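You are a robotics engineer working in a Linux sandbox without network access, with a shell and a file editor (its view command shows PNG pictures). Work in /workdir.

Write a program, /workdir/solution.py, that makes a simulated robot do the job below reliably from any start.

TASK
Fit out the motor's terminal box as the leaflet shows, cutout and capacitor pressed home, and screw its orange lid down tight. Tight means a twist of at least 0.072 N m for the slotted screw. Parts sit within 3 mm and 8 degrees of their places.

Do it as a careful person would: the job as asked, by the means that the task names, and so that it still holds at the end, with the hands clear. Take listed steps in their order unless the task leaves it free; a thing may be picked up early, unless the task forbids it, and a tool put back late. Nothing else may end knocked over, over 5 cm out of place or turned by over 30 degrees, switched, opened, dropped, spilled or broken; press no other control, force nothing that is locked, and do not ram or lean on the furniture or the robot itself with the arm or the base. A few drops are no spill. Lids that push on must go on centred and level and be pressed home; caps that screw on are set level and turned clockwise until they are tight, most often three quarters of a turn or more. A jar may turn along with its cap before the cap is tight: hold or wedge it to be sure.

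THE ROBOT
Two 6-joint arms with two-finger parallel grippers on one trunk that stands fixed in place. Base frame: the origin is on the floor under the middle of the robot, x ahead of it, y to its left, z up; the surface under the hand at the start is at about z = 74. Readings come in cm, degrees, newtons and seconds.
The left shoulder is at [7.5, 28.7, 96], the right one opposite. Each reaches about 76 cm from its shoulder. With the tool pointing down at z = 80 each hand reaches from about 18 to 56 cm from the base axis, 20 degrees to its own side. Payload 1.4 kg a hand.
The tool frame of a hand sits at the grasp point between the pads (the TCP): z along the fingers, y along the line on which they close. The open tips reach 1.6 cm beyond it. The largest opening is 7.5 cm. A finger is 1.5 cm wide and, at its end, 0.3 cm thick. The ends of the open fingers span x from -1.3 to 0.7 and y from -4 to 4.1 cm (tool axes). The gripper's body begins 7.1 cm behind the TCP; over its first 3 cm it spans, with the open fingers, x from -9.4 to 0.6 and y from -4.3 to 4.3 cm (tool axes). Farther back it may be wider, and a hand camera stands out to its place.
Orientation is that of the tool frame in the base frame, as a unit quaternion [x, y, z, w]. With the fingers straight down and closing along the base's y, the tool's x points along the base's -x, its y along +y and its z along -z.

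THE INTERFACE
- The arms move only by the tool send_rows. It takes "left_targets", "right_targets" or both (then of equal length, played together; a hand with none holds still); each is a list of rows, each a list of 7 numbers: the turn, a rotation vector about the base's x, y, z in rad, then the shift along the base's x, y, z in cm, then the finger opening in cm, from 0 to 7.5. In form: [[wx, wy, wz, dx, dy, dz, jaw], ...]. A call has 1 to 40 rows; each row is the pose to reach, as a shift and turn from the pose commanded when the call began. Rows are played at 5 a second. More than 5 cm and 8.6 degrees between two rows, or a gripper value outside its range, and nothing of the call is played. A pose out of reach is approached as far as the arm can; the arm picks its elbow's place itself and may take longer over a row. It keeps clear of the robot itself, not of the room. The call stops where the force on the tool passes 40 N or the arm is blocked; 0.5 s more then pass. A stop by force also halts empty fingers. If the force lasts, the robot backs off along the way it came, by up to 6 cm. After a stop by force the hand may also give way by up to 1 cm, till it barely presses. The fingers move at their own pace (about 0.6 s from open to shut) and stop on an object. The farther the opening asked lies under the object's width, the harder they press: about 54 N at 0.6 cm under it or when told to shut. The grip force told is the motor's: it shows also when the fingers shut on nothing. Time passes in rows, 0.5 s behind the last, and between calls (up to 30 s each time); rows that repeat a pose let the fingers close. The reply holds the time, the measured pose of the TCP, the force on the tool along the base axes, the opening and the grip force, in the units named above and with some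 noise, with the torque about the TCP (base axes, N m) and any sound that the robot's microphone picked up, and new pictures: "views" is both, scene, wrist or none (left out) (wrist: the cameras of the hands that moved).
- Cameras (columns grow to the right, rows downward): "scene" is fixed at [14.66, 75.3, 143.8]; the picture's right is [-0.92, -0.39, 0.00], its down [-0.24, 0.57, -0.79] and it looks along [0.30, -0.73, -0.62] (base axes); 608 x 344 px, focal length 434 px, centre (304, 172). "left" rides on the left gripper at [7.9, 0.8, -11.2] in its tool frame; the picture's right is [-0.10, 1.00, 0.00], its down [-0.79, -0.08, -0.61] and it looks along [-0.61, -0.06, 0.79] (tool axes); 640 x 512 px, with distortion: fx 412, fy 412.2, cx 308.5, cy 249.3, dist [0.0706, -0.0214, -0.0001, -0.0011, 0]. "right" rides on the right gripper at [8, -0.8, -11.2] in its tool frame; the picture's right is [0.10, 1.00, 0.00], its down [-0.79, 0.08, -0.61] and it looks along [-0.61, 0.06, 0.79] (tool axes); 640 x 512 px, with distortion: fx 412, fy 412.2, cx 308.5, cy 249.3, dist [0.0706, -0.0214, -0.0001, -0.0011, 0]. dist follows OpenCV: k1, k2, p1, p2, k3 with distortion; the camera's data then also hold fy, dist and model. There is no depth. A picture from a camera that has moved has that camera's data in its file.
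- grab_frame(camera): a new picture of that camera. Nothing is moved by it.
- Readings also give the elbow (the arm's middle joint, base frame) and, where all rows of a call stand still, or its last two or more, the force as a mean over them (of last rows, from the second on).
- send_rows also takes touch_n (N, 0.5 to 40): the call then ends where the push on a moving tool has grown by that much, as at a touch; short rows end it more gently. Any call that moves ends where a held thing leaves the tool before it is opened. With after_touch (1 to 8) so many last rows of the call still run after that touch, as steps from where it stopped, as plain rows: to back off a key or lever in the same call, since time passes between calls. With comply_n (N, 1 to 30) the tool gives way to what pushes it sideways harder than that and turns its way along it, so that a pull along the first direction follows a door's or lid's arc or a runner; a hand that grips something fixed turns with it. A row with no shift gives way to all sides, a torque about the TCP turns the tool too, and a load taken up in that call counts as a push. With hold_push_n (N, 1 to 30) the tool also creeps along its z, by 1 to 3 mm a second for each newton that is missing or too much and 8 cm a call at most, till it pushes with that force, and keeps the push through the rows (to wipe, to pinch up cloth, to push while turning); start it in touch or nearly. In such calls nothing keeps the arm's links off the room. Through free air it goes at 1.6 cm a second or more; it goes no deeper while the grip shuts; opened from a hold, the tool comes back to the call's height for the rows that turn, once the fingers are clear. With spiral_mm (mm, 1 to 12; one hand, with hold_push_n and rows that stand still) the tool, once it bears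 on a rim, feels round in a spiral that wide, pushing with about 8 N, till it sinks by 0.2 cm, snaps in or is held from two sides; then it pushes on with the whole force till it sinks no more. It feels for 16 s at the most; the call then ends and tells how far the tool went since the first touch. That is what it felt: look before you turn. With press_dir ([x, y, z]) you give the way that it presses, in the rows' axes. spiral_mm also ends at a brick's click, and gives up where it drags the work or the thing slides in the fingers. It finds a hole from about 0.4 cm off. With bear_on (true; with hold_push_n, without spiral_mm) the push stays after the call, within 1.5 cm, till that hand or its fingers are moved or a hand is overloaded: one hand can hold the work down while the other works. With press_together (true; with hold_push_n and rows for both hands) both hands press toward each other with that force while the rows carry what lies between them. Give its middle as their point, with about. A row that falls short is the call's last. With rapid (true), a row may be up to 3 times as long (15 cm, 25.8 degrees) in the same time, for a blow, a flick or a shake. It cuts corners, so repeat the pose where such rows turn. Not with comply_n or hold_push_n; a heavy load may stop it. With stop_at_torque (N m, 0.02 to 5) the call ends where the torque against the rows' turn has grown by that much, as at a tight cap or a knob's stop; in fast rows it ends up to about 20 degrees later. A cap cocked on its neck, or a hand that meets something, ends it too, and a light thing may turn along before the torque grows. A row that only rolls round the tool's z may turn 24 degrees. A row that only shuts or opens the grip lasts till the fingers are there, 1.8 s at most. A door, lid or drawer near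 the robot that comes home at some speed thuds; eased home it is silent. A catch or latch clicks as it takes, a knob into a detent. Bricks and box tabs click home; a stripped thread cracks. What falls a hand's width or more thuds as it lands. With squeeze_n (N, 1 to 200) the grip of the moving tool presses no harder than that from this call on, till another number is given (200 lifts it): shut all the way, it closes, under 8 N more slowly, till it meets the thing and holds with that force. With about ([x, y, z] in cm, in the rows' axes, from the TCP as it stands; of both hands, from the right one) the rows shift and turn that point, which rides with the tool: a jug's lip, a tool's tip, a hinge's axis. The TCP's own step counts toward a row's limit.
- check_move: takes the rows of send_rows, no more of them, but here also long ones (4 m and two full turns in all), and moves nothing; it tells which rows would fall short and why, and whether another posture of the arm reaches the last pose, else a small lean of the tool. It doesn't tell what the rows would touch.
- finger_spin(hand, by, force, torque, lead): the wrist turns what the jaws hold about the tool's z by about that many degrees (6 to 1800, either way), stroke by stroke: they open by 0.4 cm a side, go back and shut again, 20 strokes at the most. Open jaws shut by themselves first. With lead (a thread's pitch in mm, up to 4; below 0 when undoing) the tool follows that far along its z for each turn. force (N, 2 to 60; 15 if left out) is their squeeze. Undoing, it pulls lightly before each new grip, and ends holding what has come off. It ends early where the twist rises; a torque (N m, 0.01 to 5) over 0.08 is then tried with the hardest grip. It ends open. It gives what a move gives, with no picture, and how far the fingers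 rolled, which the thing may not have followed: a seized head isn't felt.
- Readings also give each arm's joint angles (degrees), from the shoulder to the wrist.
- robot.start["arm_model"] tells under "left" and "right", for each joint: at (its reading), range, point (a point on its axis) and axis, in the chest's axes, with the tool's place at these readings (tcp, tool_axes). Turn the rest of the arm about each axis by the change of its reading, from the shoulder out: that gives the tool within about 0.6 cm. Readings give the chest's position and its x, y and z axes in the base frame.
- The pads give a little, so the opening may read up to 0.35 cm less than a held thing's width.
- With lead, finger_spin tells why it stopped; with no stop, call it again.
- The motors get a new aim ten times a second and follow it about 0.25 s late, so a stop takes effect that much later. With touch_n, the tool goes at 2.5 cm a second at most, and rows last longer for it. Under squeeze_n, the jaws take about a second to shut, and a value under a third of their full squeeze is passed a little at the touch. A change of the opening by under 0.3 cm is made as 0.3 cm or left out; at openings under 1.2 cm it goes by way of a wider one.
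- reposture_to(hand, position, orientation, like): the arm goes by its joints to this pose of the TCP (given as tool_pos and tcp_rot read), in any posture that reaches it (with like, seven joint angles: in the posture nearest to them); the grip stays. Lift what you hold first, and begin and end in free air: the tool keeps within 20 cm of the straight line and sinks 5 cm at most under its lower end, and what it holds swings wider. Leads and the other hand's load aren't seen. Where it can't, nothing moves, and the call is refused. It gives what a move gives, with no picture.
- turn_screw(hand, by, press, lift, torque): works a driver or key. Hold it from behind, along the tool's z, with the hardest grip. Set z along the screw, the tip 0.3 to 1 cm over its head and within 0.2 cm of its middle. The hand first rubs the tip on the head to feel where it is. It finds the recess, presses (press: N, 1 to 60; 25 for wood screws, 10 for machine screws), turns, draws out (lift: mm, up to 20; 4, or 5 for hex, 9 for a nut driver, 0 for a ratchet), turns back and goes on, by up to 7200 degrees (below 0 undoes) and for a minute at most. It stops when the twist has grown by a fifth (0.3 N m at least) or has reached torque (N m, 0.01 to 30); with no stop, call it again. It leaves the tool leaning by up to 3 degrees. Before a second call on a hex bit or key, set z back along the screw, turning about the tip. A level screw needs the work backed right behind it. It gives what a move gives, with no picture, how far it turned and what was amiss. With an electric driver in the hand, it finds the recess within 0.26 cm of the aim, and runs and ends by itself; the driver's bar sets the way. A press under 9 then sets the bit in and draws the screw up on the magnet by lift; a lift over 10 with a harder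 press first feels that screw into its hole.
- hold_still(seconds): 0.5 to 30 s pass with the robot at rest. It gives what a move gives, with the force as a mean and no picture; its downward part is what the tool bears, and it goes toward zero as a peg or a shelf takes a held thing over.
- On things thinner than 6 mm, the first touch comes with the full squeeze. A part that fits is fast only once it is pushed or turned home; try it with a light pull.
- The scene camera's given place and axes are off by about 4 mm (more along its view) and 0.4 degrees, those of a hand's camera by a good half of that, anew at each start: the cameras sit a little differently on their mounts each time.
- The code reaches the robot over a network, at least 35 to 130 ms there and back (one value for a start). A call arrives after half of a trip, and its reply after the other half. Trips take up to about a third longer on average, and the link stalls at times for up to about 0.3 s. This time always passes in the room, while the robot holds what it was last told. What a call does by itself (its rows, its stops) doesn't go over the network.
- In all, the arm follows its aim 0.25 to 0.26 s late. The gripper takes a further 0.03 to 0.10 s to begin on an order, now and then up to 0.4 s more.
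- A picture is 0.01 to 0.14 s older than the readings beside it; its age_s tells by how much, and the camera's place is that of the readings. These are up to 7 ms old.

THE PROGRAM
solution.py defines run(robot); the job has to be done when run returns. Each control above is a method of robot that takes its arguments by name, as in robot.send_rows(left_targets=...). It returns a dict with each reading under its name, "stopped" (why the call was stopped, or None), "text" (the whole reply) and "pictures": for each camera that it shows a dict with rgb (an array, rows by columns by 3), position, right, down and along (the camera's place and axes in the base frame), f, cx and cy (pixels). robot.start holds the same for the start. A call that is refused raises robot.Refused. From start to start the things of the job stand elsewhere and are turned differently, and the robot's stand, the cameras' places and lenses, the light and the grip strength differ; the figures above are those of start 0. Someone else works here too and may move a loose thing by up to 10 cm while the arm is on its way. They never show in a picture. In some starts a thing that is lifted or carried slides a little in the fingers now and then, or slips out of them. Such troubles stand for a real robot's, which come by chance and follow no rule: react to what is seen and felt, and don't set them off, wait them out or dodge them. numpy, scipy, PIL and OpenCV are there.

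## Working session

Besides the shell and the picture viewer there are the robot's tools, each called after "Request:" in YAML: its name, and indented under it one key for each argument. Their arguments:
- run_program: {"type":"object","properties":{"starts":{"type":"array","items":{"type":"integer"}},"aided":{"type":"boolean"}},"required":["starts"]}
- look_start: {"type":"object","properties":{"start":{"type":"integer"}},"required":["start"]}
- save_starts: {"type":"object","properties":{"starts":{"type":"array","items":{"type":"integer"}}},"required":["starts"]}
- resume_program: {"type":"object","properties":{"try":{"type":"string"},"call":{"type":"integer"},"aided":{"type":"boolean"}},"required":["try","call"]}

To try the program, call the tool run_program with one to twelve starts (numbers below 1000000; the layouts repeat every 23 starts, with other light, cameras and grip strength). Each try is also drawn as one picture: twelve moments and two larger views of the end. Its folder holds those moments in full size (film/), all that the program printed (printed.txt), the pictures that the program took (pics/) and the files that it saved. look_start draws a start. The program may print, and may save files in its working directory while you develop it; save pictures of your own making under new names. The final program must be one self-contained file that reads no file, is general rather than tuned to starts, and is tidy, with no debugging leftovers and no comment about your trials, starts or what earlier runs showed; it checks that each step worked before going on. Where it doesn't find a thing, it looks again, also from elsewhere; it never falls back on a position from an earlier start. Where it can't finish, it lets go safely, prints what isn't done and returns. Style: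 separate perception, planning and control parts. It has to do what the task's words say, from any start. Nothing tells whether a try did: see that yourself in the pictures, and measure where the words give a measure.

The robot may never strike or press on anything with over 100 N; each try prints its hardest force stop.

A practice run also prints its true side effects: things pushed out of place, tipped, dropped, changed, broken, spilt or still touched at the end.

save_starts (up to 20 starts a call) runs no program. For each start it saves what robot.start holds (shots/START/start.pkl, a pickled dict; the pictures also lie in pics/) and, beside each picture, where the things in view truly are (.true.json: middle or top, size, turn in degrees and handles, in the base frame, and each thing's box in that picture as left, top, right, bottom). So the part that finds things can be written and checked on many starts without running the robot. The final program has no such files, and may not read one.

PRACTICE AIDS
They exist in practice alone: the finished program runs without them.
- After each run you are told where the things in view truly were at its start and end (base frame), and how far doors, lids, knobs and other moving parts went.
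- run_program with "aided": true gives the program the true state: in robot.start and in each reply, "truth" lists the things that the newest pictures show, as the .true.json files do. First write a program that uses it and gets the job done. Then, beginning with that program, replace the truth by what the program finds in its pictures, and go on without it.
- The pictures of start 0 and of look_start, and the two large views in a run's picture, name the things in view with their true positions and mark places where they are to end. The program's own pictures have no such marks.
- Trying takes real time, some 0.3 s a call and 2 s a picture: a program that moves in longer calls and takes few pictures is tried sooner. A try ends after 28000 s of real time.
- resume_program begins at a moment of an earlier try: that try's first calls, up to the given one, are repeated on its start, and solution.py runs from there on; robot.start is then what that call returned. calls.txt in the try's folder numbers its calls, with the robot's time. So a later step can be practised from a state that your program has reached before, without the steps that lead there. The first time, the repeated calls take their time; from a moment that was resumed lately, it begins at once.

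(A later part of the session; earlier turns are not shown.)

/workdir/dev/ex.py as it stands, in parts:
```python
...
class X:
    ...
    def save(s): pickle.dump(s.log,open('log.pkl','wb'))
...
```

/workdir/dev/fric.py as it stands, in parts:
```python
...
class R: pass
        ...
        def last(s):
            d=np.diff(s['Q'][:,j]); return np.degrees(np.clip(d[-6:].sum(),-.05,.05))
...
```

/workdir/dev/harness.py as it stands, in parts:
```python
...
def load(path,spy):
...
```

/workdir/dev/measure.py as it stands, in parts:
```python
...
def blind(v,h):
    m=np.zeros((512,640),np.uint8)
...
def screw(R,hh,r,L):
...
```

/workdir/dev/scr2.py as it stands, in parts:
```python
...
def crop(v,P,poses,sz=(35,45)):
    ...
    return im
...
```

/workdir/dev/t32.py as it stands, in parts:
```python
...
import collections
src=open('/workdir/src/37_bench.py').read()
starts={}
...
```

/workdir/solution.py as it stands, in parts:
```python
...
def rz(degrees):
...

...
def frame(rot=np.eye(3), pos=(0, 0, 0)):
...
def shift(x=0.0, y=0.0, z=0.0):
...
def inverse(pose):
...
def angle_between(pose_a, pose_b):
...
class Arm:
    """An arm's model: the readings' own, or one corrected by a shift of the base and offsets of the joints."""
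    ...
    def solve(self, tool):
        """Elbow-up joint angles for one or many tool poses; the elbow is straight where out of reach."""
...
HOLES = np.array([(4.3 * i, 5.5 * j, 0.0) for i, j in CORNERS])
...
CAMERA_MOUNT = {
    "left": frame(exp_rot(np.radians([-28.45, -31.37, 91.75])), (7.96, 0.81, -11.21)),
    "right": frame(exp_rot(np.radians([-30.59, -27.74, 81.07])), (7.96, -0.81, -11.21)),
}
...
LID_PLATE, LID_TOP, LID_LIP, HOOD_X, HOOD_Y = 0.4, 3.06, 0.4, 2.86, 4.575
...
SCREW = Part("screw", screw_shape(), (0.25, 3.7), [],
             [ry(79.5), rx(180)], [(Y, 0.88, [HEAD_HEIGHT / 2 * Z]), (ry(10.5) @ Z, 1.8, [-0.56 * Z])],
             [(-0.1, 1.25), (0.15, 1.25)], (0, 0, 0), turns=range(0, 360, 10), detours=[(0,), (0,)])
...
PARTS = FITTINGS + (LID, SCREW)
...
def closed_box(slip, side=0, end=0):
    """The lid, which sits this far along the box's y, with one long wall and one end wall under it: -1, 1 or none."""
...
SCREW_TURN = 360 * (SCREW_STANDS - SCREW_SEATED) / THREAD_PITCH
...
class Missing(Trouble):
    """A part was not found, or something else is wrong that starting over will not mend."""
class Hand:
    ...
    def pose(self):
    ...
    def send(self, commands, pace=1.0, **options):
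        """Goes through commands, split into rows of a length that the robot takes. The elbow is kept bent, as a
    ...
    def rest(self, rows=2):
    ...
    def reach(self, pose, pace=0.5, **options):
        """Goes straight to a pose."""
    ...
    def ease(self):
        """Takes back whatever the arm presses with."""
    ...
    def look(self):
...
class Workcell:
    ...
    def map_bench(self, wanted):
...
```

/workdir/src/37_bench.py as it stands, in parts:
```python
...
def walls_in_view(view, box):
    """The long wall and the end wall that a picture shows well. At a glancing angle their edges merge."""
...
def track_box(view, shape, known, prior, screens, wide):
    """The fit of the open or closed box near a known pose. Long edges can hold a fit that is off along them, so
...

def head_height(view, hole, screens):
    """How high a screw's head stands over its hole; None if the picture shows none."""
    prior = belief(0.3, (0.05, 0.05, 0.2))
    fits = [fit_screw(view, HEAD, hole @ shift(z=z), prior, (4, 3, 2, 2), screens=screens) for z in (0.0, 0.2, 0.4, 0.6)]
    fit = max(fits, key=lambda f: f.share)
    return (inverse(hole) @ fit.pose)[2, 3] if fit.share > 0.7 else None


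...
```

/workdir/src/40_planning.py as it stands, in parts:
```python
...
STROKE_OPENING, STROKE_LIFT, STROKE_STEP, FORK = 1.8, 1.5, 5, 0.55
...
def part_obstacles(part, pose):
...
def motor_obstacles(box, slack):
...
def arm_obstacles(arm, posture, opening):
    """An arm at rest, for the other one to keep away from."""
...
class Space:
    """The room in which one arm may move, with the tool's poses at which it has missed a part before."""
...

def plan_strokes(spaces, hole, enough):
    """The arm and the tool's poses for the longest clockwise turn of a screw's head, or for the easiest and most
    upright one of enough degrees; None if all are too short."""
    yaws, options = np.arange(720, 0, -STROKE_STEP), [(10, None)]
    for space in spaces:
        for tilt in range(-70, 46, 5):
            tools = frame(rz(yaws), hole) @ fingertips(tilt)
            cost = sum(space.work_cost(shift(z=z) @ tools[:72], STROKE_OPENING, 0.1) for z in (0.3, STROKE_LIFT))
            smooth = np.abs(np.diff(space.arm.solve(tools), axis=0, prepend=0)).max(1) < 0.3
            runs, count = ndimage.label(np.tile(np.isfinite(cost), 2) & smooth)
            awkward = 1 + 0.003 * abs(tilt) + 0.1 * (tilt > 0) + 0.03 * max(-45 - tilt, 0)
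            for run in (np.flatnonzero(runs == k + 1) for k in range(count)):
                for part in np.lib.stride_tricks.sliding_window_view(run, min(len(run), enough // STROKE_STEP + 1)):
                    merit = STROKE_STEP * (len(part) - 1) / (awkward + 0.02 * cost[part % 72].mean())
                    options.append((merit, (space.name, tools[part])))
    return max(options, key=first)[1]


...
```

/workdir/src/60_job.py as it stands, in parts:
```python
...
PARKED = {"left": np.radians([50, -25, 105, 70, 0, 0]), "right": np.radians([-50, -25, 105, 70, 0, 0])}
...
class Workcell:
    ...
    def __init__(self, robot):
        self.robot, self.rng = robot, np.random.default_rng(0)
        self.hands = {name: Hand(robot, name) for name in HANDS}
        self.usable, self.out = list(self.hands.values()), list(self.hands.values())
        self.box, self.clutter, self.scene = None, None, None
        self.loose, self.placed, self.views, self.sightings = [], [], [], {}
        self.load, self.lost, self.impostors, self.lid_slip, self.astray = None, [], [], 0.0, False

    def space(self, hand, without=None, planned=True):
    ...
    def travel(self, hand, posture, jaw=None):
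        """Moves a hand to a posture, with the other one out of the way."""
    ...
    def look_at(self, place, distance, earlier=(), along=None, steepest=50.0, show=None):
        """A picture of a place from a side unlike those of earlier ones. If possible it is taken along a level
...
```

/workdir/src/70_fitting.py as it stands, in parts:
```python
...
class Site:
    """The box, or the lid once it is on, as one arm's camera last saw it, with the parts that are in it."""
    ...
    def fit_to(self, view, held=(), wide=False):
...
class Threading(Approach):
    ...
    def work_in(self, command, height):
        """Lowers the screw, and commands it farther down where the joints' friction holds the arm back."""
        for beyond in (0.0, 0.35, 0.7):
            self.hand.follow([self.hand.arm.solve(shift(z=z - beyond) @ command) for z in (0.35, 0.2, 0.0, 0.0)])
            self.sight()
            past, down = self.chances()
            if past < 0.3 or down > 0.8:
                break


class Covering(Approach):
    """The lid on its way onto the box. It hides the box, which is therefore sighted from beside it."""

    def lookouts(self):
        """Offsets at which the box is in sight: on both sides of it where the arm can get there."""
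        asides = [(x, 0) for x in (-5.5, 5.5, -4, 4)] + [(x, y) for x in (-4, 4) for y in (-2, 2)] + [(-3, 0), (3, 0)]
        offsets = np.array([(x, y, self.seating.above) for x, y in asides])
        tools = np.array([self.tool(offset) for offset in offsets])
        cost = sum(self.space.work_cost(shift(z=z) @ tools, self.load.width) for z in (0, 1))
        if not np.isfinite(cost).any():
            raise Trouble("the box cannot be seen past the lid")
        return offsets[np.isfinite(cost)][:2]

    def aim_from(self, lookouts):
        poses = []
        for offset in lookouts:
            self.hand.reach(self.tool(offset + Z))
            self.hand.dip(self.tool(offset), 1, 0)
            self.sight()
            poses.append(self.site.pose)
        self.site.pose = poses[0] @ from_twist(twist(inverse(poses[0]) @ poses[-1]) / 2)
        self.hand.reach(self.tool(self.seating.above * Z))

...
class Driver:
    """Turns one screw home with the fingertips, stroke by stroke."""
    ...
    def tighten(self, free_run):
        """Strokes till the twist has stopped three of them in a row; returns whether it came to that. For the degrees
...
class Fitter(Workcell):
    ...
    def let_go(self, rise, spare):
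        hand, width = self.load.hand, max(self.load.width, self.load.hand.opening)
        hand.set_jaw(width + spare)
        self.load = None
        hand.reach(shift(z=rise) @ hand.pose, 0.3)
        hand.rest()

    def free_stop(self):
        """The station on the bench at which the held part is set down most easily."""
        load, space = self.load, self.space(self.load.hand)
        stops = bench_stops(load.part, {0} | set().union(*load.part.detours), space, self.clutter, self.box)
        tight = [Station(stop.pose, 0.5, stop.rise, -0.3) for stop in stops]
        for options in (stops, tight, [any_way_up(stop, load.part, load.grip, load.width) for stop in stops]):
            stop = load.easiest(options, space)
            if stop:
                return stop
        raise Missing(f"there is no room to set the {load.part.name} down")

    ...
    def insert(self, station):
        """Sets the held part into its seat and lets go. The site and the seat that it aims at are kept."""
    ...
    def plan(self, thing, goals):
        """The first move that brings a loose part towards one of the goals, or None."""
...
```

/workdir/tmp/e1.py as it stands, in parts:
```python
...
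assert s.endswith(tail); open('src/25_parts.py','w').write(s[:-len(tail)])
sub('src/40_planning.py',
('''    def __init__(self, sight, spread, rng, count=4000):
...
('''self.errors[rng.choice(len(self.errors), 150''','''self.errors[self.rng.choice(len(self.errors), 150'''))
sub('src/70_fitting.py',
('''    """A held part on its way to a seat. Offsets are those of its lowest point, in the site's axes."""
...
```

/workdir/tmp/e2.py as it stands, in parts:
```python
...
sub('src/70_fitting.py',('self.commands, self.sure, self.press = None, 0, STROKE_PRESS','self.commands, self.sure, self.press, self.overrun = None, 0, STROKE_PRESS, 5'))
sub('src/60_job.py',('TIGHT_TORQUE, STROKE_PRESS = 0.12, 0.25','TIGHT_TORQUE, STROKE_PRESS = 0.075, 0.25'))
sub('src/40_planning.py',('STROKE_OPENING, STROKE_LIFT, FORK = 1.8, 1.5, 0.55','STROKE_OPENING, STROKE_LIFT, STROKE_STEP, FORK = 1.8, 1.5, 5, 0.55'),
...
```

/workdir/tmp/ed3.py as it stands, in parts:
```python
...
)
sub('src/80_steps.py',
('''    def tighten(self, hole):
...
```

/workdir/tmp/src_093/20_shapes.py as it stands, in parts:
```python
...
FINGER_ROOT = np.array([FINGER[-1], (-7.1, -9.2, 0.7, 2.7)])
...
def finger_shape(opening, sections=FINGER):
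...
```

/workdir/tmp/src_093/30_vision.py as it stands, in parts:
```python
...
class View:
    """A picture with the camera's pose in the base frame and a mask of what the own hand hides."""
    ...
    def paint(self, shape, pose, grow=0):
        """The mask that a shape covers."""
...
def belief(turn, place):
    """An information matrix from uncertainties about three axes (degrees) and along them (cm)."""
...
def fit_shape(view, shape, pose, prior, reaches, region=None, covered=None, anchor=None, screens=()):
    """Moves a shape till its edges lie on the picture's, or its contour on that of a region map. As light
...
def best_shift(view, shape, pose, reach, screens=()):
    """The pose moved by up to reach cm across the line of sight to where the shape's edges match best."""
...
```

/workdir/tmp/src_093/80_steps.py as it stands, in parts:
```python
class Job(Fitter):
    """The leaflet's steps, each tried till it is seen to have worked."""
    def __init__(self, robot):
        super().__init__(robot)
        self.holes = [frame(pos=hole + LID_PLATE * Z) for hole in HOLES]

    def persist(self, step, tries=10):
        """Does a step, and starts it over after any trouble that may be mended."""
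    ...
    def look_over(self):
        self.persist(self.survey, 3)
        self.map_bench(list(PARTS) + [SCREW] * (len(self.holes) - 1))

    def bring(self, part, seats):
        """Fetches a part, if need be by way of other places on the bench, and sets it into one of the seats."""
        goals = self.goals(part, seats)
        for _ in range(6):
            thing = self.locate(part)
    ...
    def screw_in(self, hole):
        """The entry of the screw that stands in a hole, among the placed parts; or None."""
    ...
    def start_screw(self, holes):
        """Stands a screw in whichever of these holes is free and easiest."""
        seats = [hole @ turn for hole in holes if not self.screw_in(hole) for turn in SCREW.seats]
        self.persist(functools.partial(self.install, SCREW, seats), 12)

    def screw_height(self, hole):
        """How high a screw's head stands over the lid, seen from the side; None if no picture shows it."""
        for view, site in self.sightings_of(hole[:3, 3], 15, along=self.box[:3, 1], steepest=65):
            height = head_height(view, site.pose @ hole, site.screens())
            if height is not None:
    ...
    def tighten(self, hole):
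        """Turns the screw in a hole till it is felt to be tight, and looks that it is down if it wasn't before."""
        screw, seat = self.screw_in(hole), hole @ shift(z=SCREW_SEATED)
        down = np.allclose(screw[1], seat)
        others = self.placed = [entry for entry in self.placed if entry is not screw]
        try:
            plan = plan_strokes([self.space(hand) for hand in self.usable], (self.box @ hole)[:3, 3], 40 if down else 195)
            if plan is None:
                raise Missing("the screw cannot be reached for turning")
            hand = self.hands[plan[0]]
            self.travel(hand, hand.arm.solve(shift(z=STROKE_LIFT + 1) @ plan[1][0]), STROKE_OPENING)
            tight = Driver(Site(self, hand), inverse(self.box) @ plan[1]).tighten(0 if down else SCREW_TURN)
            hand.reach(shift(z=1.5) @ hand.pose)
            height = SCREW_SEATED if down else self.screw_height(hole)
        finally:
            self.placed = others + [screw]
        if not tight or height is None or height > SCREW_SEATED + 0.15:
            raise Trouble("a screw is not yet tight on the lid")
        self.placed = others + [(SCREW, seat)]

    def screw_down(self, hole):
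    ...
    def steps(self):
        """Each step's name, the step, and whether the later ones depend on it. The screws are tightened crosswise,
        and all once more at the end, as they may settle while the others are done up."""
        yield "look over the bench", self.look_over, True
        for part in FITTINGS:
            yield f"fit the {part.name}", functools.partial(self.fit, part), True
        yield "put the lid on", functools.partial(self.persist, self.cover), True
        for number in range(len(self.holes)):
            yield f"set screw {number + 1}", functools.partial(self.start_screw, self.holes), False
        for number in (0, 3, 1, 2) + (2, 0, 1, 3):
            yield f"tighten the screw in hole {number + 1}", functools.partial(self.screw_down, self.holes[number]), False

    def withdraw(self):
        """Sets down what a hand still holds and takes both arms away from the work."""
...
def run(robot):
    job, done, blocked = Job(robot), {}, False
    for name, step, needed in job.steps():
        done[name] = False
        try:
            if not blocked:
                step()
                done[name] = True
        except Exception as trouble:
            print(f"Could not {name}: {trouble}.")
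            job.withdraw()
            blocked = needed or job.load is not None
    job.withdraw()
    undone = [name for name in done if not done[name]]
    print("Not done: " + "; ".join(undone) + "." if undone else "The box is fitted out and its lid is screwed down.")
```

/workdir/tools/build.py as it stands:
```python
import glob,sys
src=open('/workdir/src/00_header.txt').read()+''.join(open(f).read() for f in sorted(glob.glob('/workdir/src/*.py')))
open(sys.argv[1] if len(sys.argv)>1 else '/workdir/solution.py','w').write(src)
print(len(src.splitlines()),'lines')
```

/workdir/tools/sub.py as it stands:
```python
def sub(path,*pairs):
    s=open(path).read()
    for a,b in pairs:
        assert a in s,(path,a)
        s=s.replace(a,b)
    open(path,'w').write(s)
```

View /workdir/tmp/s221.png

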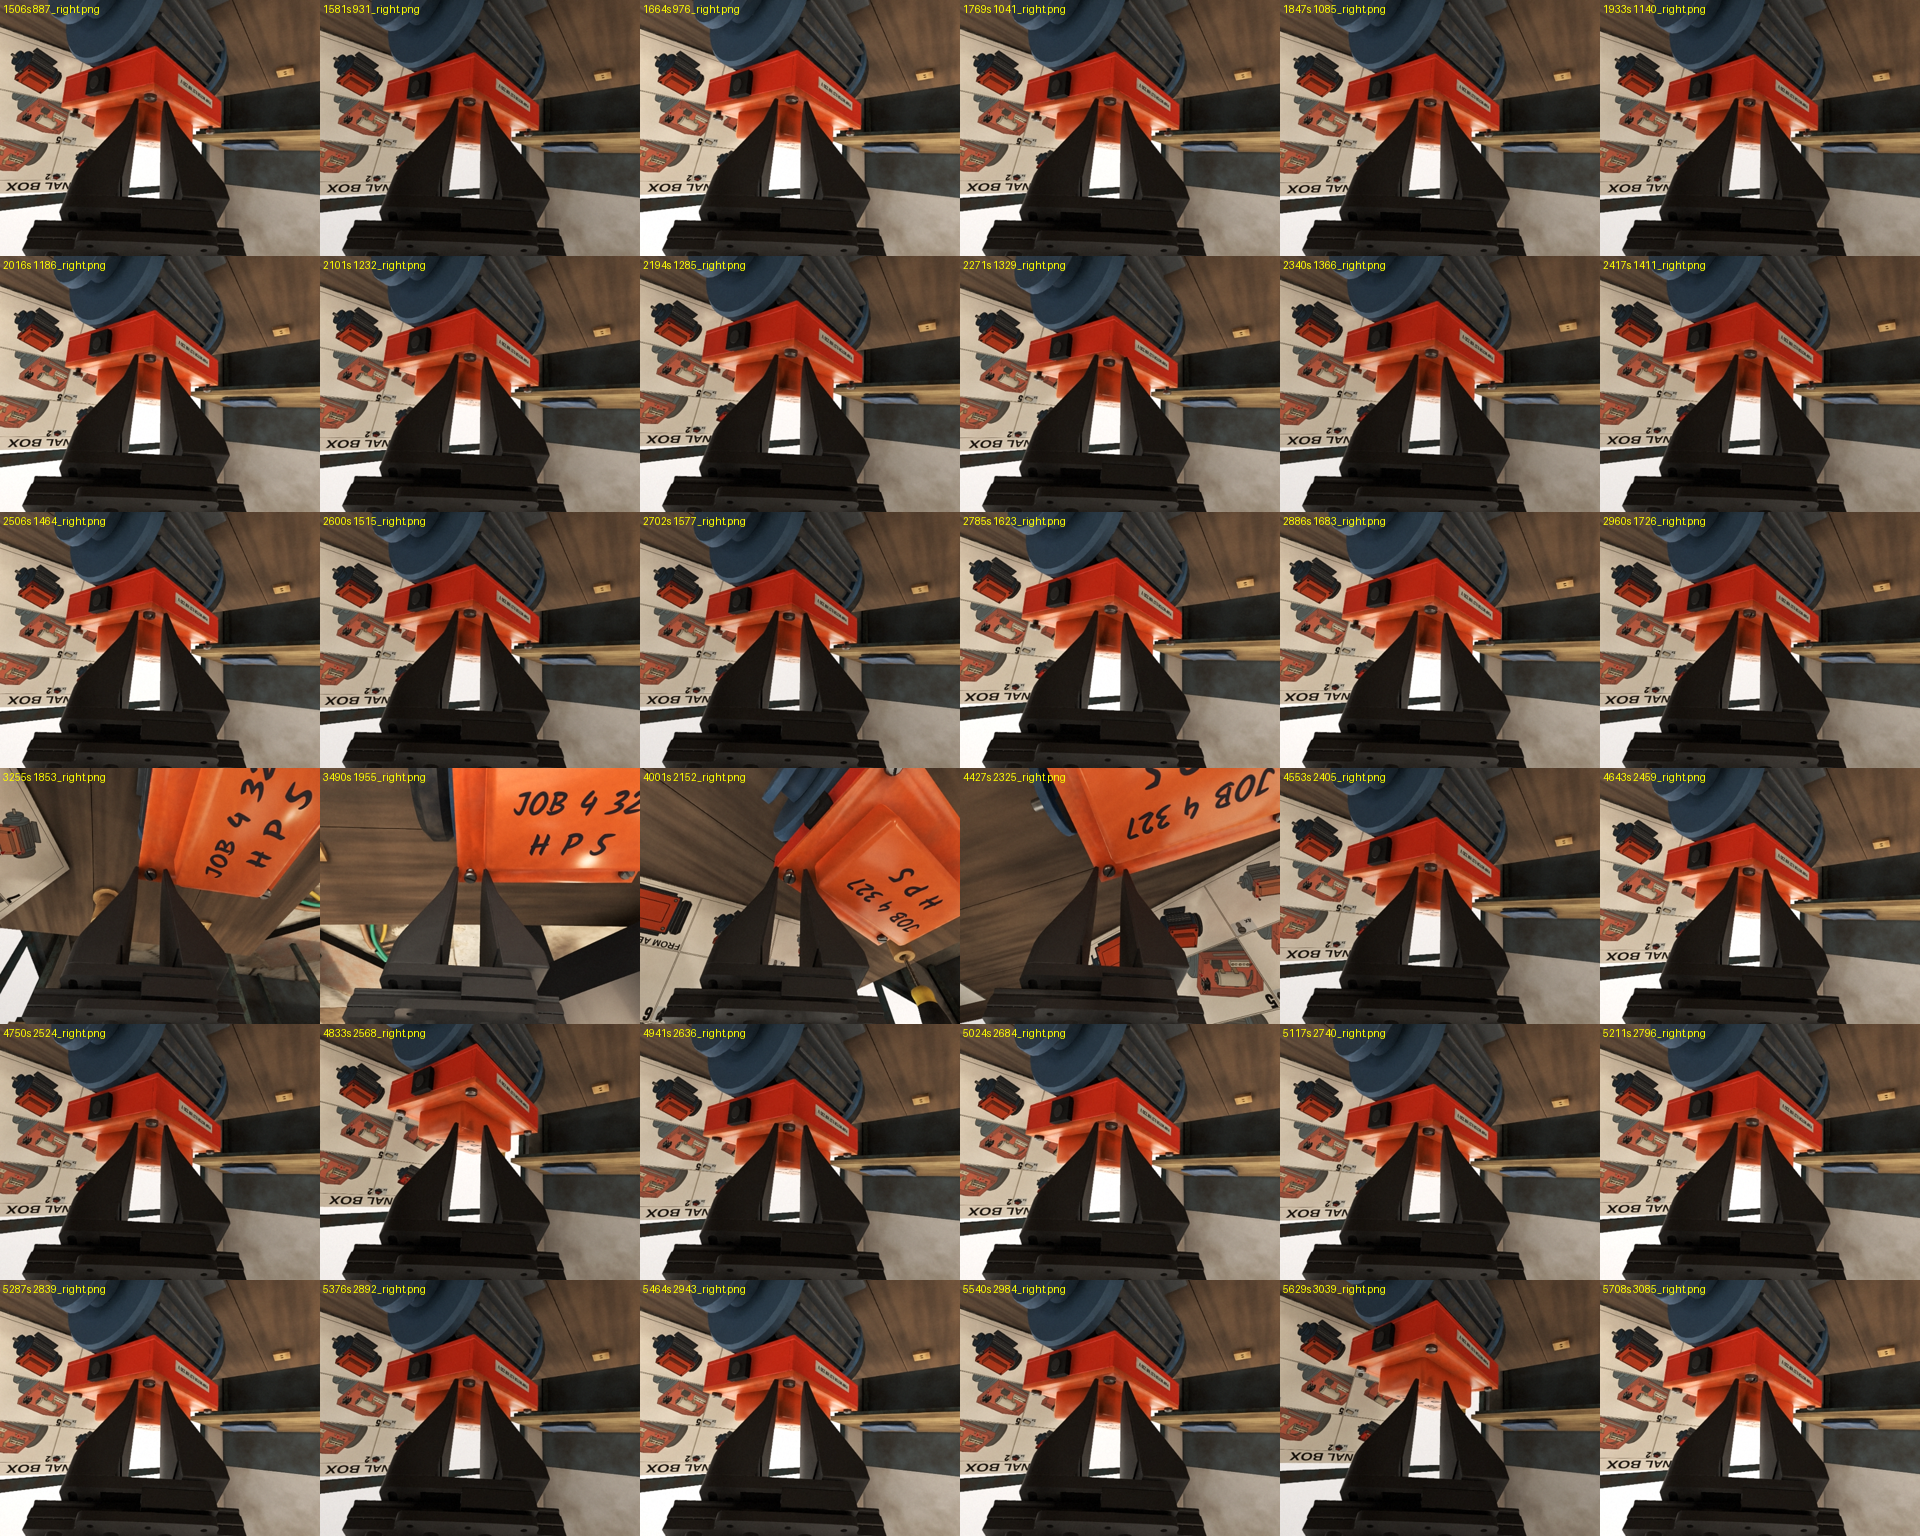

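```bash
cd /workdir && cp -r src tmp/src_095 && cat > tmp/ed6.py <<'E'
import sys; sys.path.insert(0,'tools')
from sub import sub
sub('src/40_planning.py',
('''def plan_strokes(spaces, hole, enough):
    """The arm and the tool's poses for the longest clockwise turn of a screw's head, or for the easiest and most
    upright one of enough degrees; None if all are too short."""
    yaws, options = np.arange(720, 0, -STROKE_STEP), [(10, None)]
''','''def plan_strokes(spaces, hole, enough, failed):
    """The arm, the tool's tilt and its poses for the longest clockwise turn of a screw's head, or for the easiest
    and most upright one of enough degrees; None if all are too short. Arms and tilts like failed ones come last."""
    yaws, options = np.arange(720, 0, -STROKE_STEP), [(0, None)]
'''),
('''            for run in (np.flatnonzero(runs == k + 1) for k in range(count)):
''','''            shunned = 1 + 3 * sum(np.exp(-(((tilt - other) / 25) ** 2)) for name, other in failed if name == space.name)
            for run in (np.flatnonzero(runs == k + 1) for k in range(count)):
'''),
('''                    options.append((merit, (space.name, tools[part])))
''','''                    if merit > 10:
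                        options.append((merit / shunned, (space.name, tilt, tools[part])))
'''))
sub('src/60_job.py',
('''        self.load, self.lost, self.impostors, self.lid_slip, self.astray = None, [], [], 0.0, False
''','''        self.load, self.lost, self.impostors, self.lid_slip = None, [], [], 0.0
        self.astray, self.halted = False, False
'''))
sub('src/70_fitting.py',
('''            if past < 0.3 or down > 0.8:
                break
''','''            if past < 0.3 or down > 0.8:
                break

    def is_fast(self):
        """Whether the thread has taken the screw: under a light pull the hand then stays at the lid, which may come
        along with it. In that case the pull is taken back."""
        hand, site, start, command = self.hand, self.site, self.hand.pose, self.hand.command
        hand.ease()
        hand.reach(shift(z=2.5) @ start, 0.3)
        hand.rest()
        view = hand.look()
        screens = site.screens()[:-1] + [(SCREW.shape, view.tool @ self.load.grip)]
        lid = lid_after_pull(view, site.shape, site.pose, view.tool @ inverse(start), screens)
        fast = ((inverse(lid) @ view.tool - inverse(site.pose) @ start) @ self.load.grip)[2, 3] < 0.5
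        if fast:
            hand.send([command], 0.3)
            hand.rest()
        return fast

    def go_in(self):
        try:
            super().go_in()
        except HeldTooDeep:
            if not self.is_fast():
                raise
'''),
('''            self.load = None
        views = []
        while self.astray and len(views) < 3:
            views.append(self.look_at(self.box[:3, 3], 26, views, steepest=35))
            with contextlib.suppress(Trouble):
                Site(self, self.hands[views[-1].hand]).fit_to(views[-1], wide=True)
''','''            self.load = None
        self.find_box_again()

    def find_box_again(self):
        """Looks from all sides at a box that didn't look as expected. If none shows it whole, the work ends."""
        views = []
        while self.astray and not self.halted:
            if len(views) == 9:
                self.halted = True
                raise Missing("the box or its lid is no longer as it was left")
            views.append(self.look_at(self.box[:3, 3], 26, views, steepest=35))
            with contextlib.suppress(Trouble):
                Site(self, self.hands[views[-1].hand]).fit_to(views[-1], wide=True)
'''))
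sub('src/37_bench.py',
('''def head_height(view, hole, screens):
''','''def lid_after_pull(view, shape, before, motion, screens):
    """The closed box's pose after the hand has made a motion; it has come along only if it clearly looks so."""
    guesses = before, motion @ before
    stayed, came = (fit_shape(view, shape, guess, belief(2, 0.5), (7, 5, 3, 2, 2), screens=screens) for guess in guesses)
    return came.pose if came.share > max(stayed.share + 0.08, 0.6) else stayed.pose


def head_height(view, hole, screens):
'''))
sub('src/80_steps.py',
('''        self.holes = [frame(pos=hole + LID_PLATE * Z) for hole in HOLES]
''','''        self.holes = [frame(pos=hole + LID_PLATE * Z) for hole in HOLES]
        self.failed_stances = collections.defaultdict(list)
'''),
('''        self.persist(functools.partial(self.install, SCREW, seats), 12)
''','''        self.persist(functools.partial(self.install, SCREW, seats), 12)

    def count_screws(self):
        if not all(self.screw_in(hole) for hole in self.holes):
            raise Missing("a hole has no screw")
'''),
('''        down = np.allclose(screw[1], seat)
''','''        down, failed = np.allclose(screw[1], seat), self.failed_stances[tuple(hole[:2, 3])]
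        enough = 40 if down else 90 if failed else 195
'''),
('''            plan = plan_strokes([self.space(hand) for hand in self.usable], (self.box @ hole)[:3, 3], 40 if down else 195)
''','''            plan = plan_strokes([self.space(hand) for hand in self.usable], (self.box @ hole)[:3, 3], enough, failed)
'''),
('''            hand = self.hands[plan[0]]
            self.travel(hand, hand.arm.solve(shift(z=STROKE_LIFT + 1) @ plan[1][0]), STROKE_OPENING)
            tight = Driver(Site(self, hand), inverse(self.box) @ plan[1]).tighten(0 if down else SCREW_TURN)
''','''            hand, tools = self.hands[plan[0]], plan[2]
            failed.append(plan[:2])
            self.travel(hand, hand.arm.solve(shift(z=STROKE_LIFT + 1) @ tools[0]), STROKE_OPENING)
            tight = Driver(Site(self, hand), inverse(self.box) @ tools).tighten(0 if down else SCREW_TURN)
'''),
('''        self.placed = others + [(SCREW, seat)]
''','''        failed.pop()
        self.placed = others + [(SCREW, seat)]
'''),
('''        """Each step's name, the step, and whether the later ones depend on it. The screws are tightened crosswise,
        and all once more at the end, as they may settle while the others are done up."""
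''','''        """Each step's name, the step, and whether the later ones depend on it; of those with one name, the last counts.
        The screws are tightened crosswise, and then all once more, as they may settle while the others are done up."""
'''),
('''        for number in range(len(self.holes)):
            yield f"set screw {number + 1}", functools.partial(self.start_screw, self.holes), False
''','''        for _ in self.holes:
            yield "set the screws", functools.partial(self.start_screw, self.holes), False
'''),
('''functools.partial(self.screw_down, self.holes[number]), False
''','''functools.partial(self.screw_down, self.holes[number]), False
        yield "set the screws", self.count_screws, False
'''),
('''            blocked = needed or job.load is not None
''','''            blocked = needed or job.halted or job.load is not None
'''))
E
python tmp/ed6.py && python tools/check.py && python tools/build.py && cp solution.py tmp/built_096.py && grep -n "plan_strokes" solution.py && sed -n '/^class View/,/^def fill_hull/p' src/30_vision.py | head -24 && cat > tmp/t6.py <<'E'
import sys,json,time,pickle,glob; sys.path.insert(0,'/workdir')
import numpy as np, solution as S
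from PIL import Image
box=S.frame(S.rz(-135),(42.1,-29.3,S.RIM_Z))
def space(name):
    other='left' if name=='right' else 'right'
    things=S.arm_obstacles(S.Arm(other),S.PARKED[other],S.FULL_OPENING)+S.motor_obstacles(box,0)+S.part_obstacles(S.LID,box)
    return S.Space(S.Arm(name),things)
sp=[space(n) for n in ('left','right')]
hole=(box@S.frame(pos=S.HOLES[0]+S.LID_PLATE*S.Z))[:3,3]
failed=[]
for k in range(4):
    t=time.time();p=S.plan_strokes(sp,hole,90 if failed else 195,failed);print(p[0],p[1],5*(len(p[2])-1),round(time.time()-t,1));failed.append(p[:2])
def view(path):
    d=json.load(open(path[:-4]+'.json'));d['rgb']=np.array(Image.open(path).convert('RGB'));v=S.View(d);v.tool=v.pose@S.inverse(S.CAMERA_MOUNT['right']);return v
v=view('runs/095_start222/pics/365_right.png');b=S.frame(S.rz(-90),(50.5,0,S.RIM_Z));shape=S.closed_box(0.0,*S.walls_in_view(v,b))
f=S.track_box(v,shape,b,S.belief(3,2),[],True);print('share',f.share,f.count)
for name,before,motion in (('free',f.pose,S.shift(z=1.8)),('came along',S.shift(z=-1.2)@f.pose,S.shift(z=1.2))):
    lid=S.lid_after_pull(v,shape,before,motion,[]);start=S.inverse(motion)@v.tool
    print(name,(S.inverse(lid)@v.tool-S.inverse(before)@start)[2,3])
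E
timeout 100 python tmp/t6.py
```

```text
undefined set()
unused []
unused methods []
longest line 138
3393 lines
1994:def plan_strokes(spaces, hole, enough, failed):
3323:            plan = plan_strokes([self.space(hand) for hand in self.usable], (self.box @ hole)[:3, 3], enough, failed)
class View:
    """A picture with the camera's pose in the base frame and a mask of what the own hand hides."""

    def __init__(self, picture):
        self.rgb = np.ascontiguousarray(picture["rgb"])
        self.size = np.array(self.rgb.shape[1::-1])
        self.focal = np.array([picture["f"], picture.get("fy", picture["f"])], float)
        self.centre = np.array([picture["cx"], picture["cy"]], float)
        self.dist = np.array(picture.get("dist", np.zeros(5)), float)
        axes = np.array([picture["right"], picture["down"], picture["along"]], float).T
        self.pose = frame(nearest_rotation(axes), picture["position"])
        self.blind = np.zeros(self.rgb.shape[:2], bool)

    @property
    @functools.lru_cache(maxsize=3)
    def image(self):
        return cv2.GaussianBlur(self.rgb.astype(np.float32), (0, 0), 0.7)

    def lens(self, local):
        """Pixels of points given in the camera's frame."""
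        xy = np.clip(local[..., :2] / np.maximum(local[..., 2:], 0.5), -1.6, 1.6)
        x, y = xy[..., 0], xy[..., 1]
        k1, k2, p1, p2, k3 = self.dist
        r2 = x * x + y * y
right 0 120 0.6
right -45 80 0.6
left -55 85 0.6
right 45 45 0.6
share 0.4697986577181208 70
free 1.7831256768148052
came along 0.9075413982608751
```

```bash
cd /workdir && python - <<'E'
from PIL import Image,ImageDraw
import glob,os
im=Image.new('RGB',(6*320,4*181))
for r,s in enumerate((226,231)):
    for i,f in enumerate(sorted(glob.glob(f'/workdir/runs/095_start{s}/film/*.png'))[:12]):
        a=Image.open(f).convert('RGB');w,h=a.size;a=a.resize((320,181));ImageDraw.Draw(a).text((3,3),f'{s} '+os.path.basename(f),fill=(255,255,0));im.paste(a,(i%6*320,(2*r+i//6)*181))
im.save('/workdir/tmp/sboth.png')
E
cat > tmp/t7.py <<'E'
import sys,json,time,pickle,glob; sys.path.insert(0,'/workdir')
import numpy as np, solution as S
from PIL import Image
def view(path,hand):
    d=json.load(open(path[:-4]+'.json'));d['rgb']=np.array(Image.open(path).convert('RGB'));v=S.View(d);v.tool=v.pose@S.inverse(S.CAMERA_MOUNT[hand])
    v.blind=v.paint(S.finger_shape(0.8,np.vstack([S.FINGER,S.FINGER_ROOT[1:]])),v.tool,8);v.blind[S.BODY_ROW:]=True;return v
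for path,hand,c in (('runs/095_start222/pics/365_right.png','right',(50.5,0)),('runs/095_start230/pics/843_left.png','left',(50.5,10)),('runs/095_start230/pics/772_left.png','left',(50.5,10))):
    v=view(path,hand);b=S.frame(S.rz(-90),(*c,S.RIM_Z));shape=S.closed_box(0.0,*S.walls_in_view(v,b))
    f=max((S.fit_shape(v,shape,S.best_shift(v,shape,S.shift(z=z)@b@S.frame(S.rz(t)),3),S.belief(4,2),(20,14,10,7,5,3,2,2)) for z in (-1,0,1) for t in (-4,0,4)),key=lambda f:f.share);print('share',f.share,f.count)
    for name,before,motion in (('free',f.pose,S.shift(z=1.8)),('free',f.pose,S.shift(z=1.0)),('came along',S.shift(z=-1.2)@f.pose,S.shift(z=1.2)),('came along',S.shift(z=-.7)@f.pose,S.shift(z=.7))):
        lid=S.lid_after_pull(v,shape,before,motion,[]);start=S.inverse(motion)@v.tool
        print(' ',name,round((S.inverse(lid)@v.tool-S.inverse(before)@start)[2,3],2))
E
timeout 60 python tmp/t7.py
```

```text
share 0.5984251968503937 76
  free 1.81
  free 1.01
  came along 1.54
  came along 0.57
share 0.47752808988764045 85
  free 1.79
  free 0.99
  came along 1.08
  came along 0.66
share 0.8165137614678899 89
  free 1.81
  free 1.01
  came along 0.02
  came along 0.02
```

View /workdir/tmp/sboth.png

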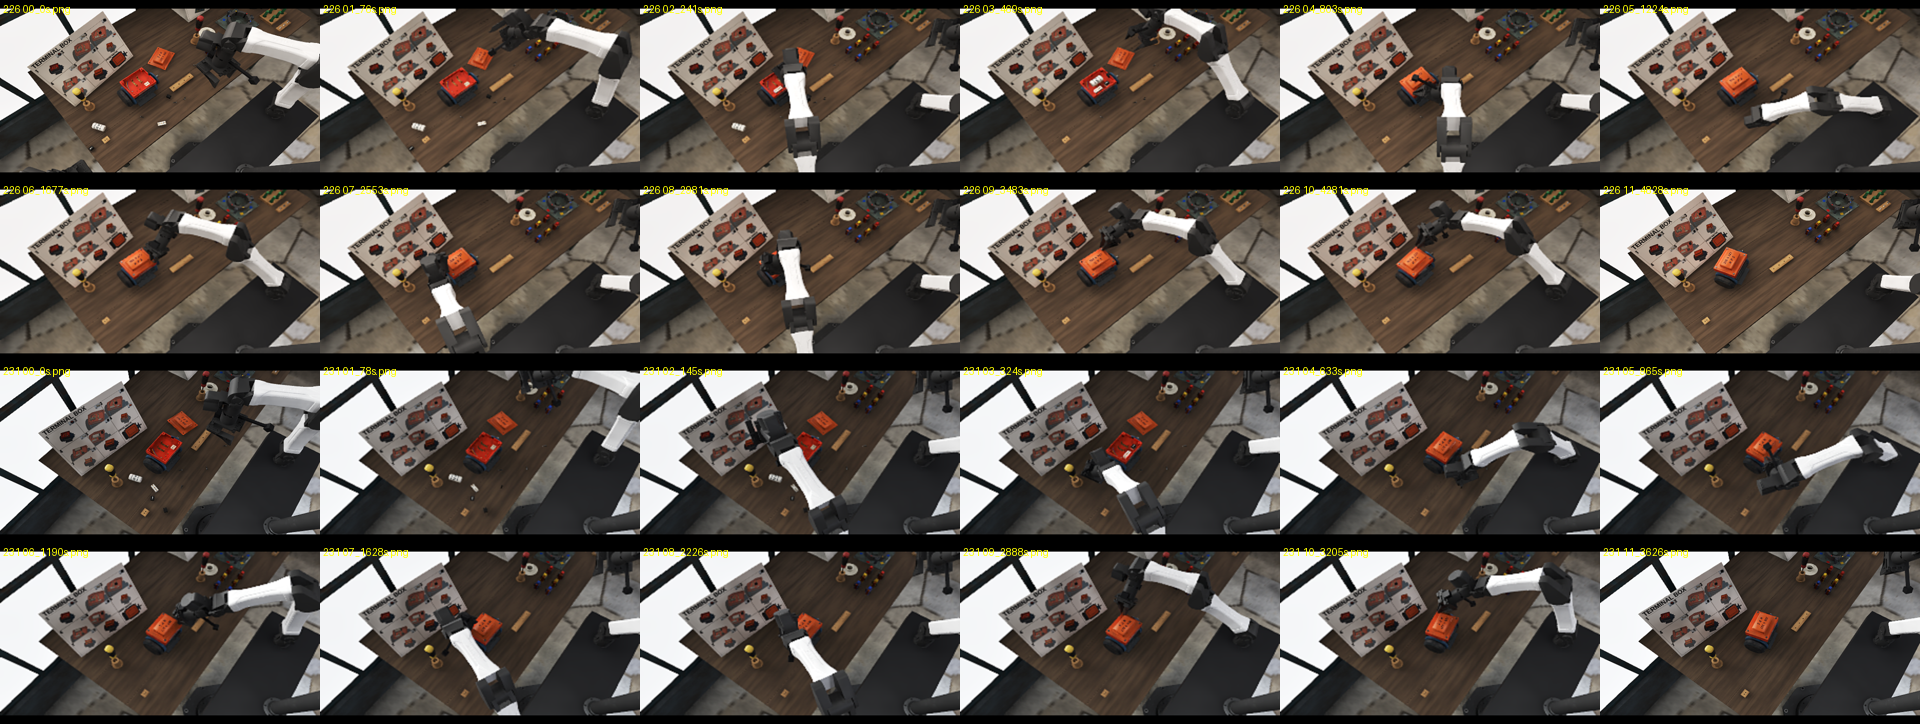

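View /workdir/runs/095_start229/film.png

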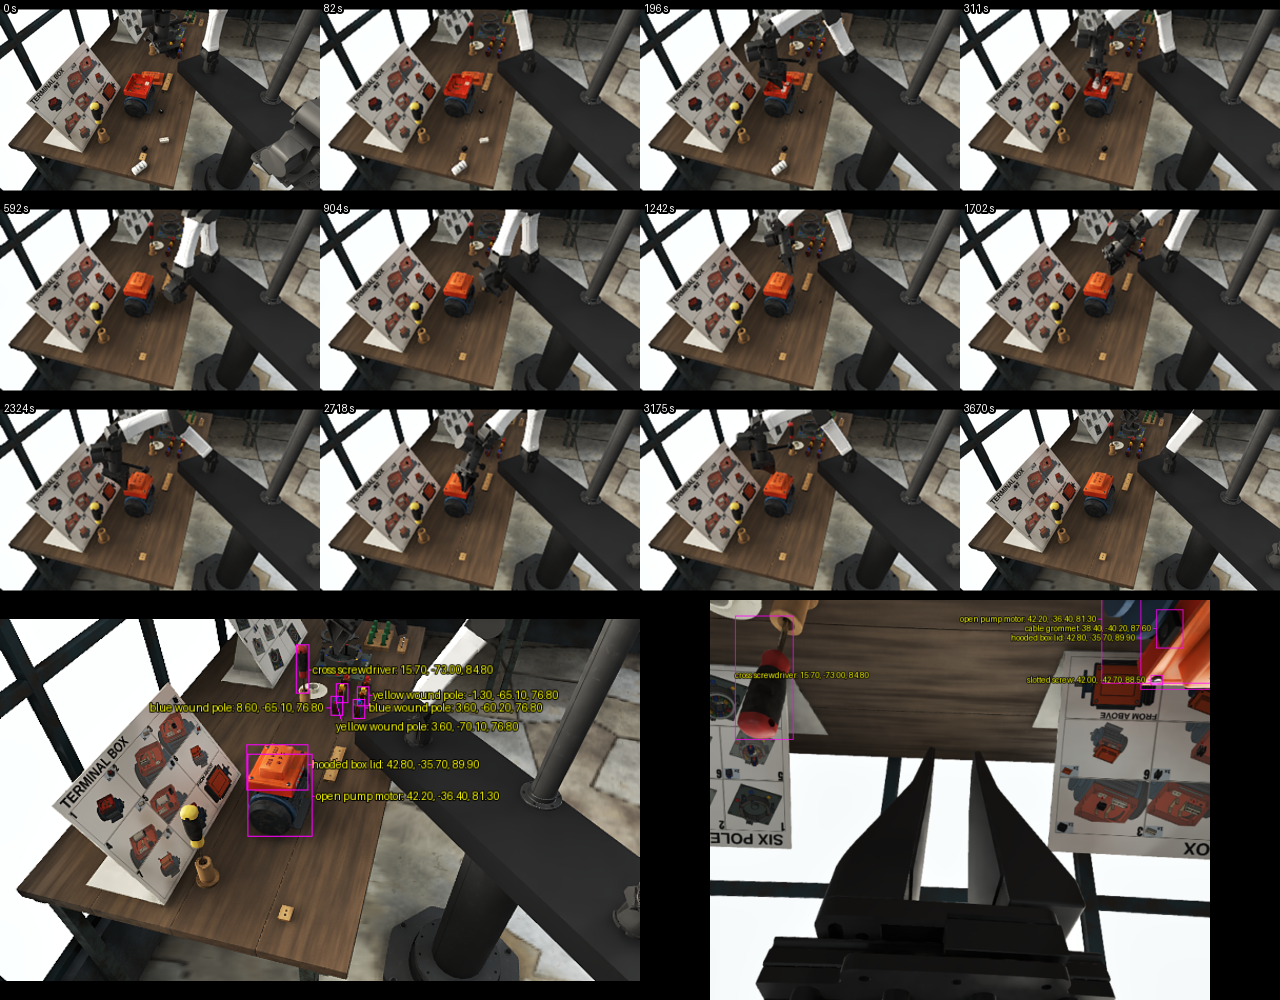

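```bash
cd /workdir && cat > tmp/ed7.py <<'E'
import sys; sys.path.insert(0,'tools')
from sub import sub
sub('src/80_steps.py',
('''        self.failed_stances = collections.defaultdict(list)
''','''        self.failed_stances, self.first_place = collections.defaultdict(list), None
'''),
('''        self.map_bench(list(PARTS) + [SCREW] * (len(self.holes) - 1))
''','''        self.map_bench(list(PARTS) + [SCREW] * (len(self.holes) - 1))
        self.first_place = self.box

    def motor_has_crept(self):
        return angle_between(self.first_place, self.box) > 18 or np.linalg.norm((self.box - self.first_place)[:2, 3]) > 3
'''),
('''        enough = 40 if down else 90 if failed else 195
''','''        if down and failed and self.motor_has_crept():
            raise Missing("more tries would push the motor out of its place")
        enough = 40 if down else 90 if failed else 195
'''))
E
python tmp/ed7.py && python tools/check.py && python tools/build.py && cp solution.py tmp/built_096.py && python -c "
import solution as S, numpy as np
class J: pass
j=J(); j.first_place=S.frame(S.rz(-90),(50,0,88))
for b in (S.frame(S.rz(-80),(51,1,88)),S.frame(S.rz(-66),(51,1,88))):
    j.box=b; print(S.Job.motor_has_crept(j))
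"; diff tmp/built_095.py solution.py | grep -c .
```

```text
undefined set()
unused []
unused methods []
longest line 138
3399 lines
False
True
118
```

Request:
run_program:
  starts: [233,234,235,236]
  aided: false

```text
start 233: the program ran to its end; ended at 3272 s after 1588 calls; force stops 0; side effects: none; picture: runs/096_start233/film.png
truly, at the start (base frame, cm): terminal block middle [40.5, 16.2, 74.7], turned -112.0 degrees; cable grommet middle [49.7, 41.5, 74.9], turned -68.0 degrees; hooded box lid middle [52.1, -11.5, 75.7], turned 173.0 degrees; thermal cutout middle [30.6, 29.9, 74.9], turned -138.0 degrees; run capacitor middle [65.7, 15.1, 75.5], turned -35.0 degrees; slotted screw middle [35.8, 28.9, 74.3], turned 150.0 degrees; slotted screw middle [29.6, 8.4, 74.3], turned -176.0 degrees; slotted screw middle [39.5, 30.7, 74.4], turned -102.0 degrees; slotted screw middle [39.5, 22.1, 74.3], turned 130.0 degrees; yellow wound pole middle [40.1, -32.0, 76.8], turned 0.0 degrees; blue wound pole middle [40.1, -25.0, 76.8], turned 0.0 degrees; yellow wound pole middle [47.1, -32.0, 76.8], turned 0.0 degrees; blue wound pole middle [47.1, -25.0, 76.8], turned 0.0 degrees; red wound pole middle [40.1, -39.0, 76.8], turned 0.0 degrees; red wound pole middle [47.1, -39.0, 76.8], turned 0.0 degrees; cross screwdriver middle [57.7, -25.5, 84.8], turned -107.0 degrees
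truly, at the end (base frame, cm): cable grommet middle [50.5, 13.8, 87.6], turned -90.0 degrees; hooded box lid middle [50.5, 20.1, 89.9], turned 90.0 degrees; slotted screw middle [46.2, 25.5, 88.5], turned -162.0 degrees; red wound pole middle [47.1, -39.0, 76.8], turned 0.0 degrees; slot wedge middle [39.5, -70.0, 77.1], turned 0.0 degrees; slot wedge middle [44.5, -70.0, 77.1], turned 0.0 degrees; flat screwdriver middle [60.0, 43.2, 85.3], turned -86.0 degrees
Trying again: stopped in row 1 (left hand): the held thing left the tool; the commanded pose is now the measured one.
Trying again: the fingertips meet the lid before the screw is in.
Trying again: the fingers did not close on the screw as they should.
Trying again: the fingers did not close on the screw as they should.
The box is fitted out and its lid is screwed down.

start 234: the program ran to its end; ended at 3664 s after 1794 calls; force stops 1, the hardest at 40 N; side effects: none; picture: runs/096_start234/film.png
truly, at the start (base frame, cm): terminal block middle [35.9, 6.1, 74.7], turned 180.0 degrees; cable grommet middle [33.9, -13.7, 74.9], turned -34.0 degrees; hooded box lid middle [53.6, -30.8, 75.7], turned -82.0 degrees; thermal cutout middle [61.4, 31.4, 74.9], turned 158.0 degrees; run capacitor middle [31.1, 30.4, 75.5], turned -16.0 degrees; slotted screw middle [33.1, -4.5, 74.3], turned -113.0 degrees; slotted screw middle [38.9, -8.4, 74.3], turned -95.0 degrees; slotted screw middle [33.6, -25.1, 74.4], turned 21.0 degrees; slotted screw middle [39.9, -4.0, 74.4], turned 22.0 degrees; open pump motor middle [50.5, -0.9, 81.3], turned -90.0 degrees; flat screwdriver middle [60.0, 23.2, 85.3], turned -86.0 degrees
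truly, at the end (base frame, cm): cable grommet middle [51.1, -6.0, 87.6], turned -87.0 degrees; hooded box lid middle [50.8, 0.2, 89.9], turned 92.0 degrees; slotted screw middle [46.2, 5.4, 88.5], turned 179.0 degrees; slotted screw middle [54.8, 5.9, 88.5], turned 105.0 degrees; slotted screw middle [46.8, -5.6, 88.5], turned -87.0 degrees; blue wound pole middle [40.1, -45.0, 76.8], turned 0.0 degrees; yellow wound pole middle [40.1, -52.0, 76.8], turned 0.0 degrees; red wound pole middle [40.1, -59.0, 76.8], turned 0.0 degrees; blue wound pole middle [47.1, -45.0, 76.8], turned 0.0 degrees; yellow wound pole middle [47.1, -52.0, 76.8], turned 0.0 degrees; red wound pole middle [47.1, -59.0, 76.8], turned 0.0 degrees; cross screwdriver middle [57.7, -45.5, 84.8], turned -107.0 degrees
Trying again: stopped in row 1 (right hand): the force on the tool passed its limit at 40 N (the readings are from after the stop); the commanded pose is now the measured one.
Trying again: the fingertips meet the lid before the screw is in.
The box is fitted out and its lid is screwed down.

start 235: the program ran to its end; ended at 3111 s after 1547 calls; force stops 0; side effects: none; picture: runs/096_start235/film.png
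truly, at the start (base frame, cm): terminal block middle [35.5, -17.3, 74.7], turned -159.0 degrees; cable grommet middle [49.0, -6.3, 74.9], turned -123.0 degrees; hooded box lid middle [45.7, -57.1, 75.7], turned 133.0 degrees; thermal cutout middle [56.8, -13.1, 74.9], turned -96.0 degrees; run capacitor middle [65.8, -21.7, 75.5], turned -45.0 degrees; slotted screw middle [26.5, -22.7, 74.3], turned -160.0 degrees; slotted screw middle [52.9, -7.5, 74.4], turned -166.0 degrees; slotted screw middle [39.8, -22.7, 74.4], turned 125.0 degrees; slotted screw middle [39.1, -12.9, 74.4], turned -115.0 degrees; open pump motor middle [49.2, -29.3, 81.3], turned -135.0 degrees; cross screwdriver middle [22.7, -65.9, 84.8], turned -152.0 degrees; blue wound pole middle [15.7, -58.1, 76.8], turned -45.0 degrees
truly, at the end (base frame, cm): terminal block middle [49.2, -24.9, 87.1], turned 45.0 degrees; hooded box lid middle [49.8, -28.6, 89.9], turned -135.0 degrees; slotted screw middle [50.7, -21.7, 88.5], turned 86.0 degrees; slotted screw middle [56.8, -27.8, 88.5], turned -103.0 degrees; slotted screw middle [42.9, -29.5, 88.5], turned -125.0 degrees; cross screwdriver middle [22.7, -65.9, 84.8], turned -152.0 degrees; insulating disc middle [15.9, -72.5, 74.9], turned -135.0 degrees; open pump motor middle [49.2, -29.3, 81.3], turned -135.0 degrees
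Trying again: a screw is not yet tight on the lid.
Trying again: a screw is not yet tight on the lid.
The box is fitted out and its lid is screwed down.

start 236: the program ran to its end; ended at 3406 s after 1632 calls; force stops 0; side effects: none; picture: runs/096_start236/film.png
truly, at the start (base frame, cm): terminal block middle [38.4, -10.6, 74.7], turned -107.0 degrees; cable grommet middle [33.3, 11.4, 74.9], turned -93.0 degrees; hooded box lid middle [54.1, -24.9, 75.7], turned -178.0 degrees; thermal cutout middle [55.4, 27.9, 74.9], turned -138.0 degrees; run capacitor middle [44.4, 15.1, 75.5], turned -148.0 degrees; slotted screw middle [36.4, -24.4, 74.4], turned -72.0 degrees; slotted screw middle [39.7, 1.9, 74.3], turned 167.0 degrees; slotted screw middle [49.9, -37.8, 74.4], turned 154.0 degrees; open pump motor middle [50.5, -5.9, 81.3], turned -90.0 degrees; flat screwdriver middle [60.0, 18.2, 85.3], turned -86.0 degrees; blue wound pole middle [40.1, -50.0, 76.8], turned 0.0 degrees
truly, at the end (base frame, cm): hooded box lid middle [50.5, -5.0, 89.9], turned -90.0 degrees; slotted screw middle [46.2, 0.5, 88.5], turned 132.0 degrees; slotted screw middle [46.3, -10.5, 88.5], turned -126.0 degrees; slotted screw middle [54.8, 0.5, 88.5], turned -35.0 degrees; blue wound pole middle [40.1, -50.0, 76.8], turned 0.0 degrees; yellow wound pole middle [40.1, -57.0, 76.8], turned 0.0 degrees; red wound pole middle [40.1, -64.0, 76.8], turned 0.0 degrees; blue wound pole middle [47.1, -50.0, 76.8], turned 0.0 degrees; yellow wound pole middle [47.1, -57.0, 76.8], turned 0.0 degrees; cross screwdriver middle [57.7, -50.5, 84.8], turned -107.0 degrees; red wound pole middle [47.1, -64.0, 76.8], turned 0.0 degrees
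Trying again: the screw is no longer where it was.
The box is fitted out and its lid is screwed down.
```

```bash
cd /workdir; cmp solution.py runs/096_start236/solution.py && echo same; timeout 10 python - <<'E'
from PIL import Image
im=Image.new('RGB',(1280,800))
for i,s in enumerate((233,234,235,236)):
    im.paste(Image.open(f'runs/096_start{s}/film.png').convert('RGB').crop((0,600,640,1000)),(i%2*640,i//2*400))
im.save('tmp/ends096.png')
E
```

```text
same
```

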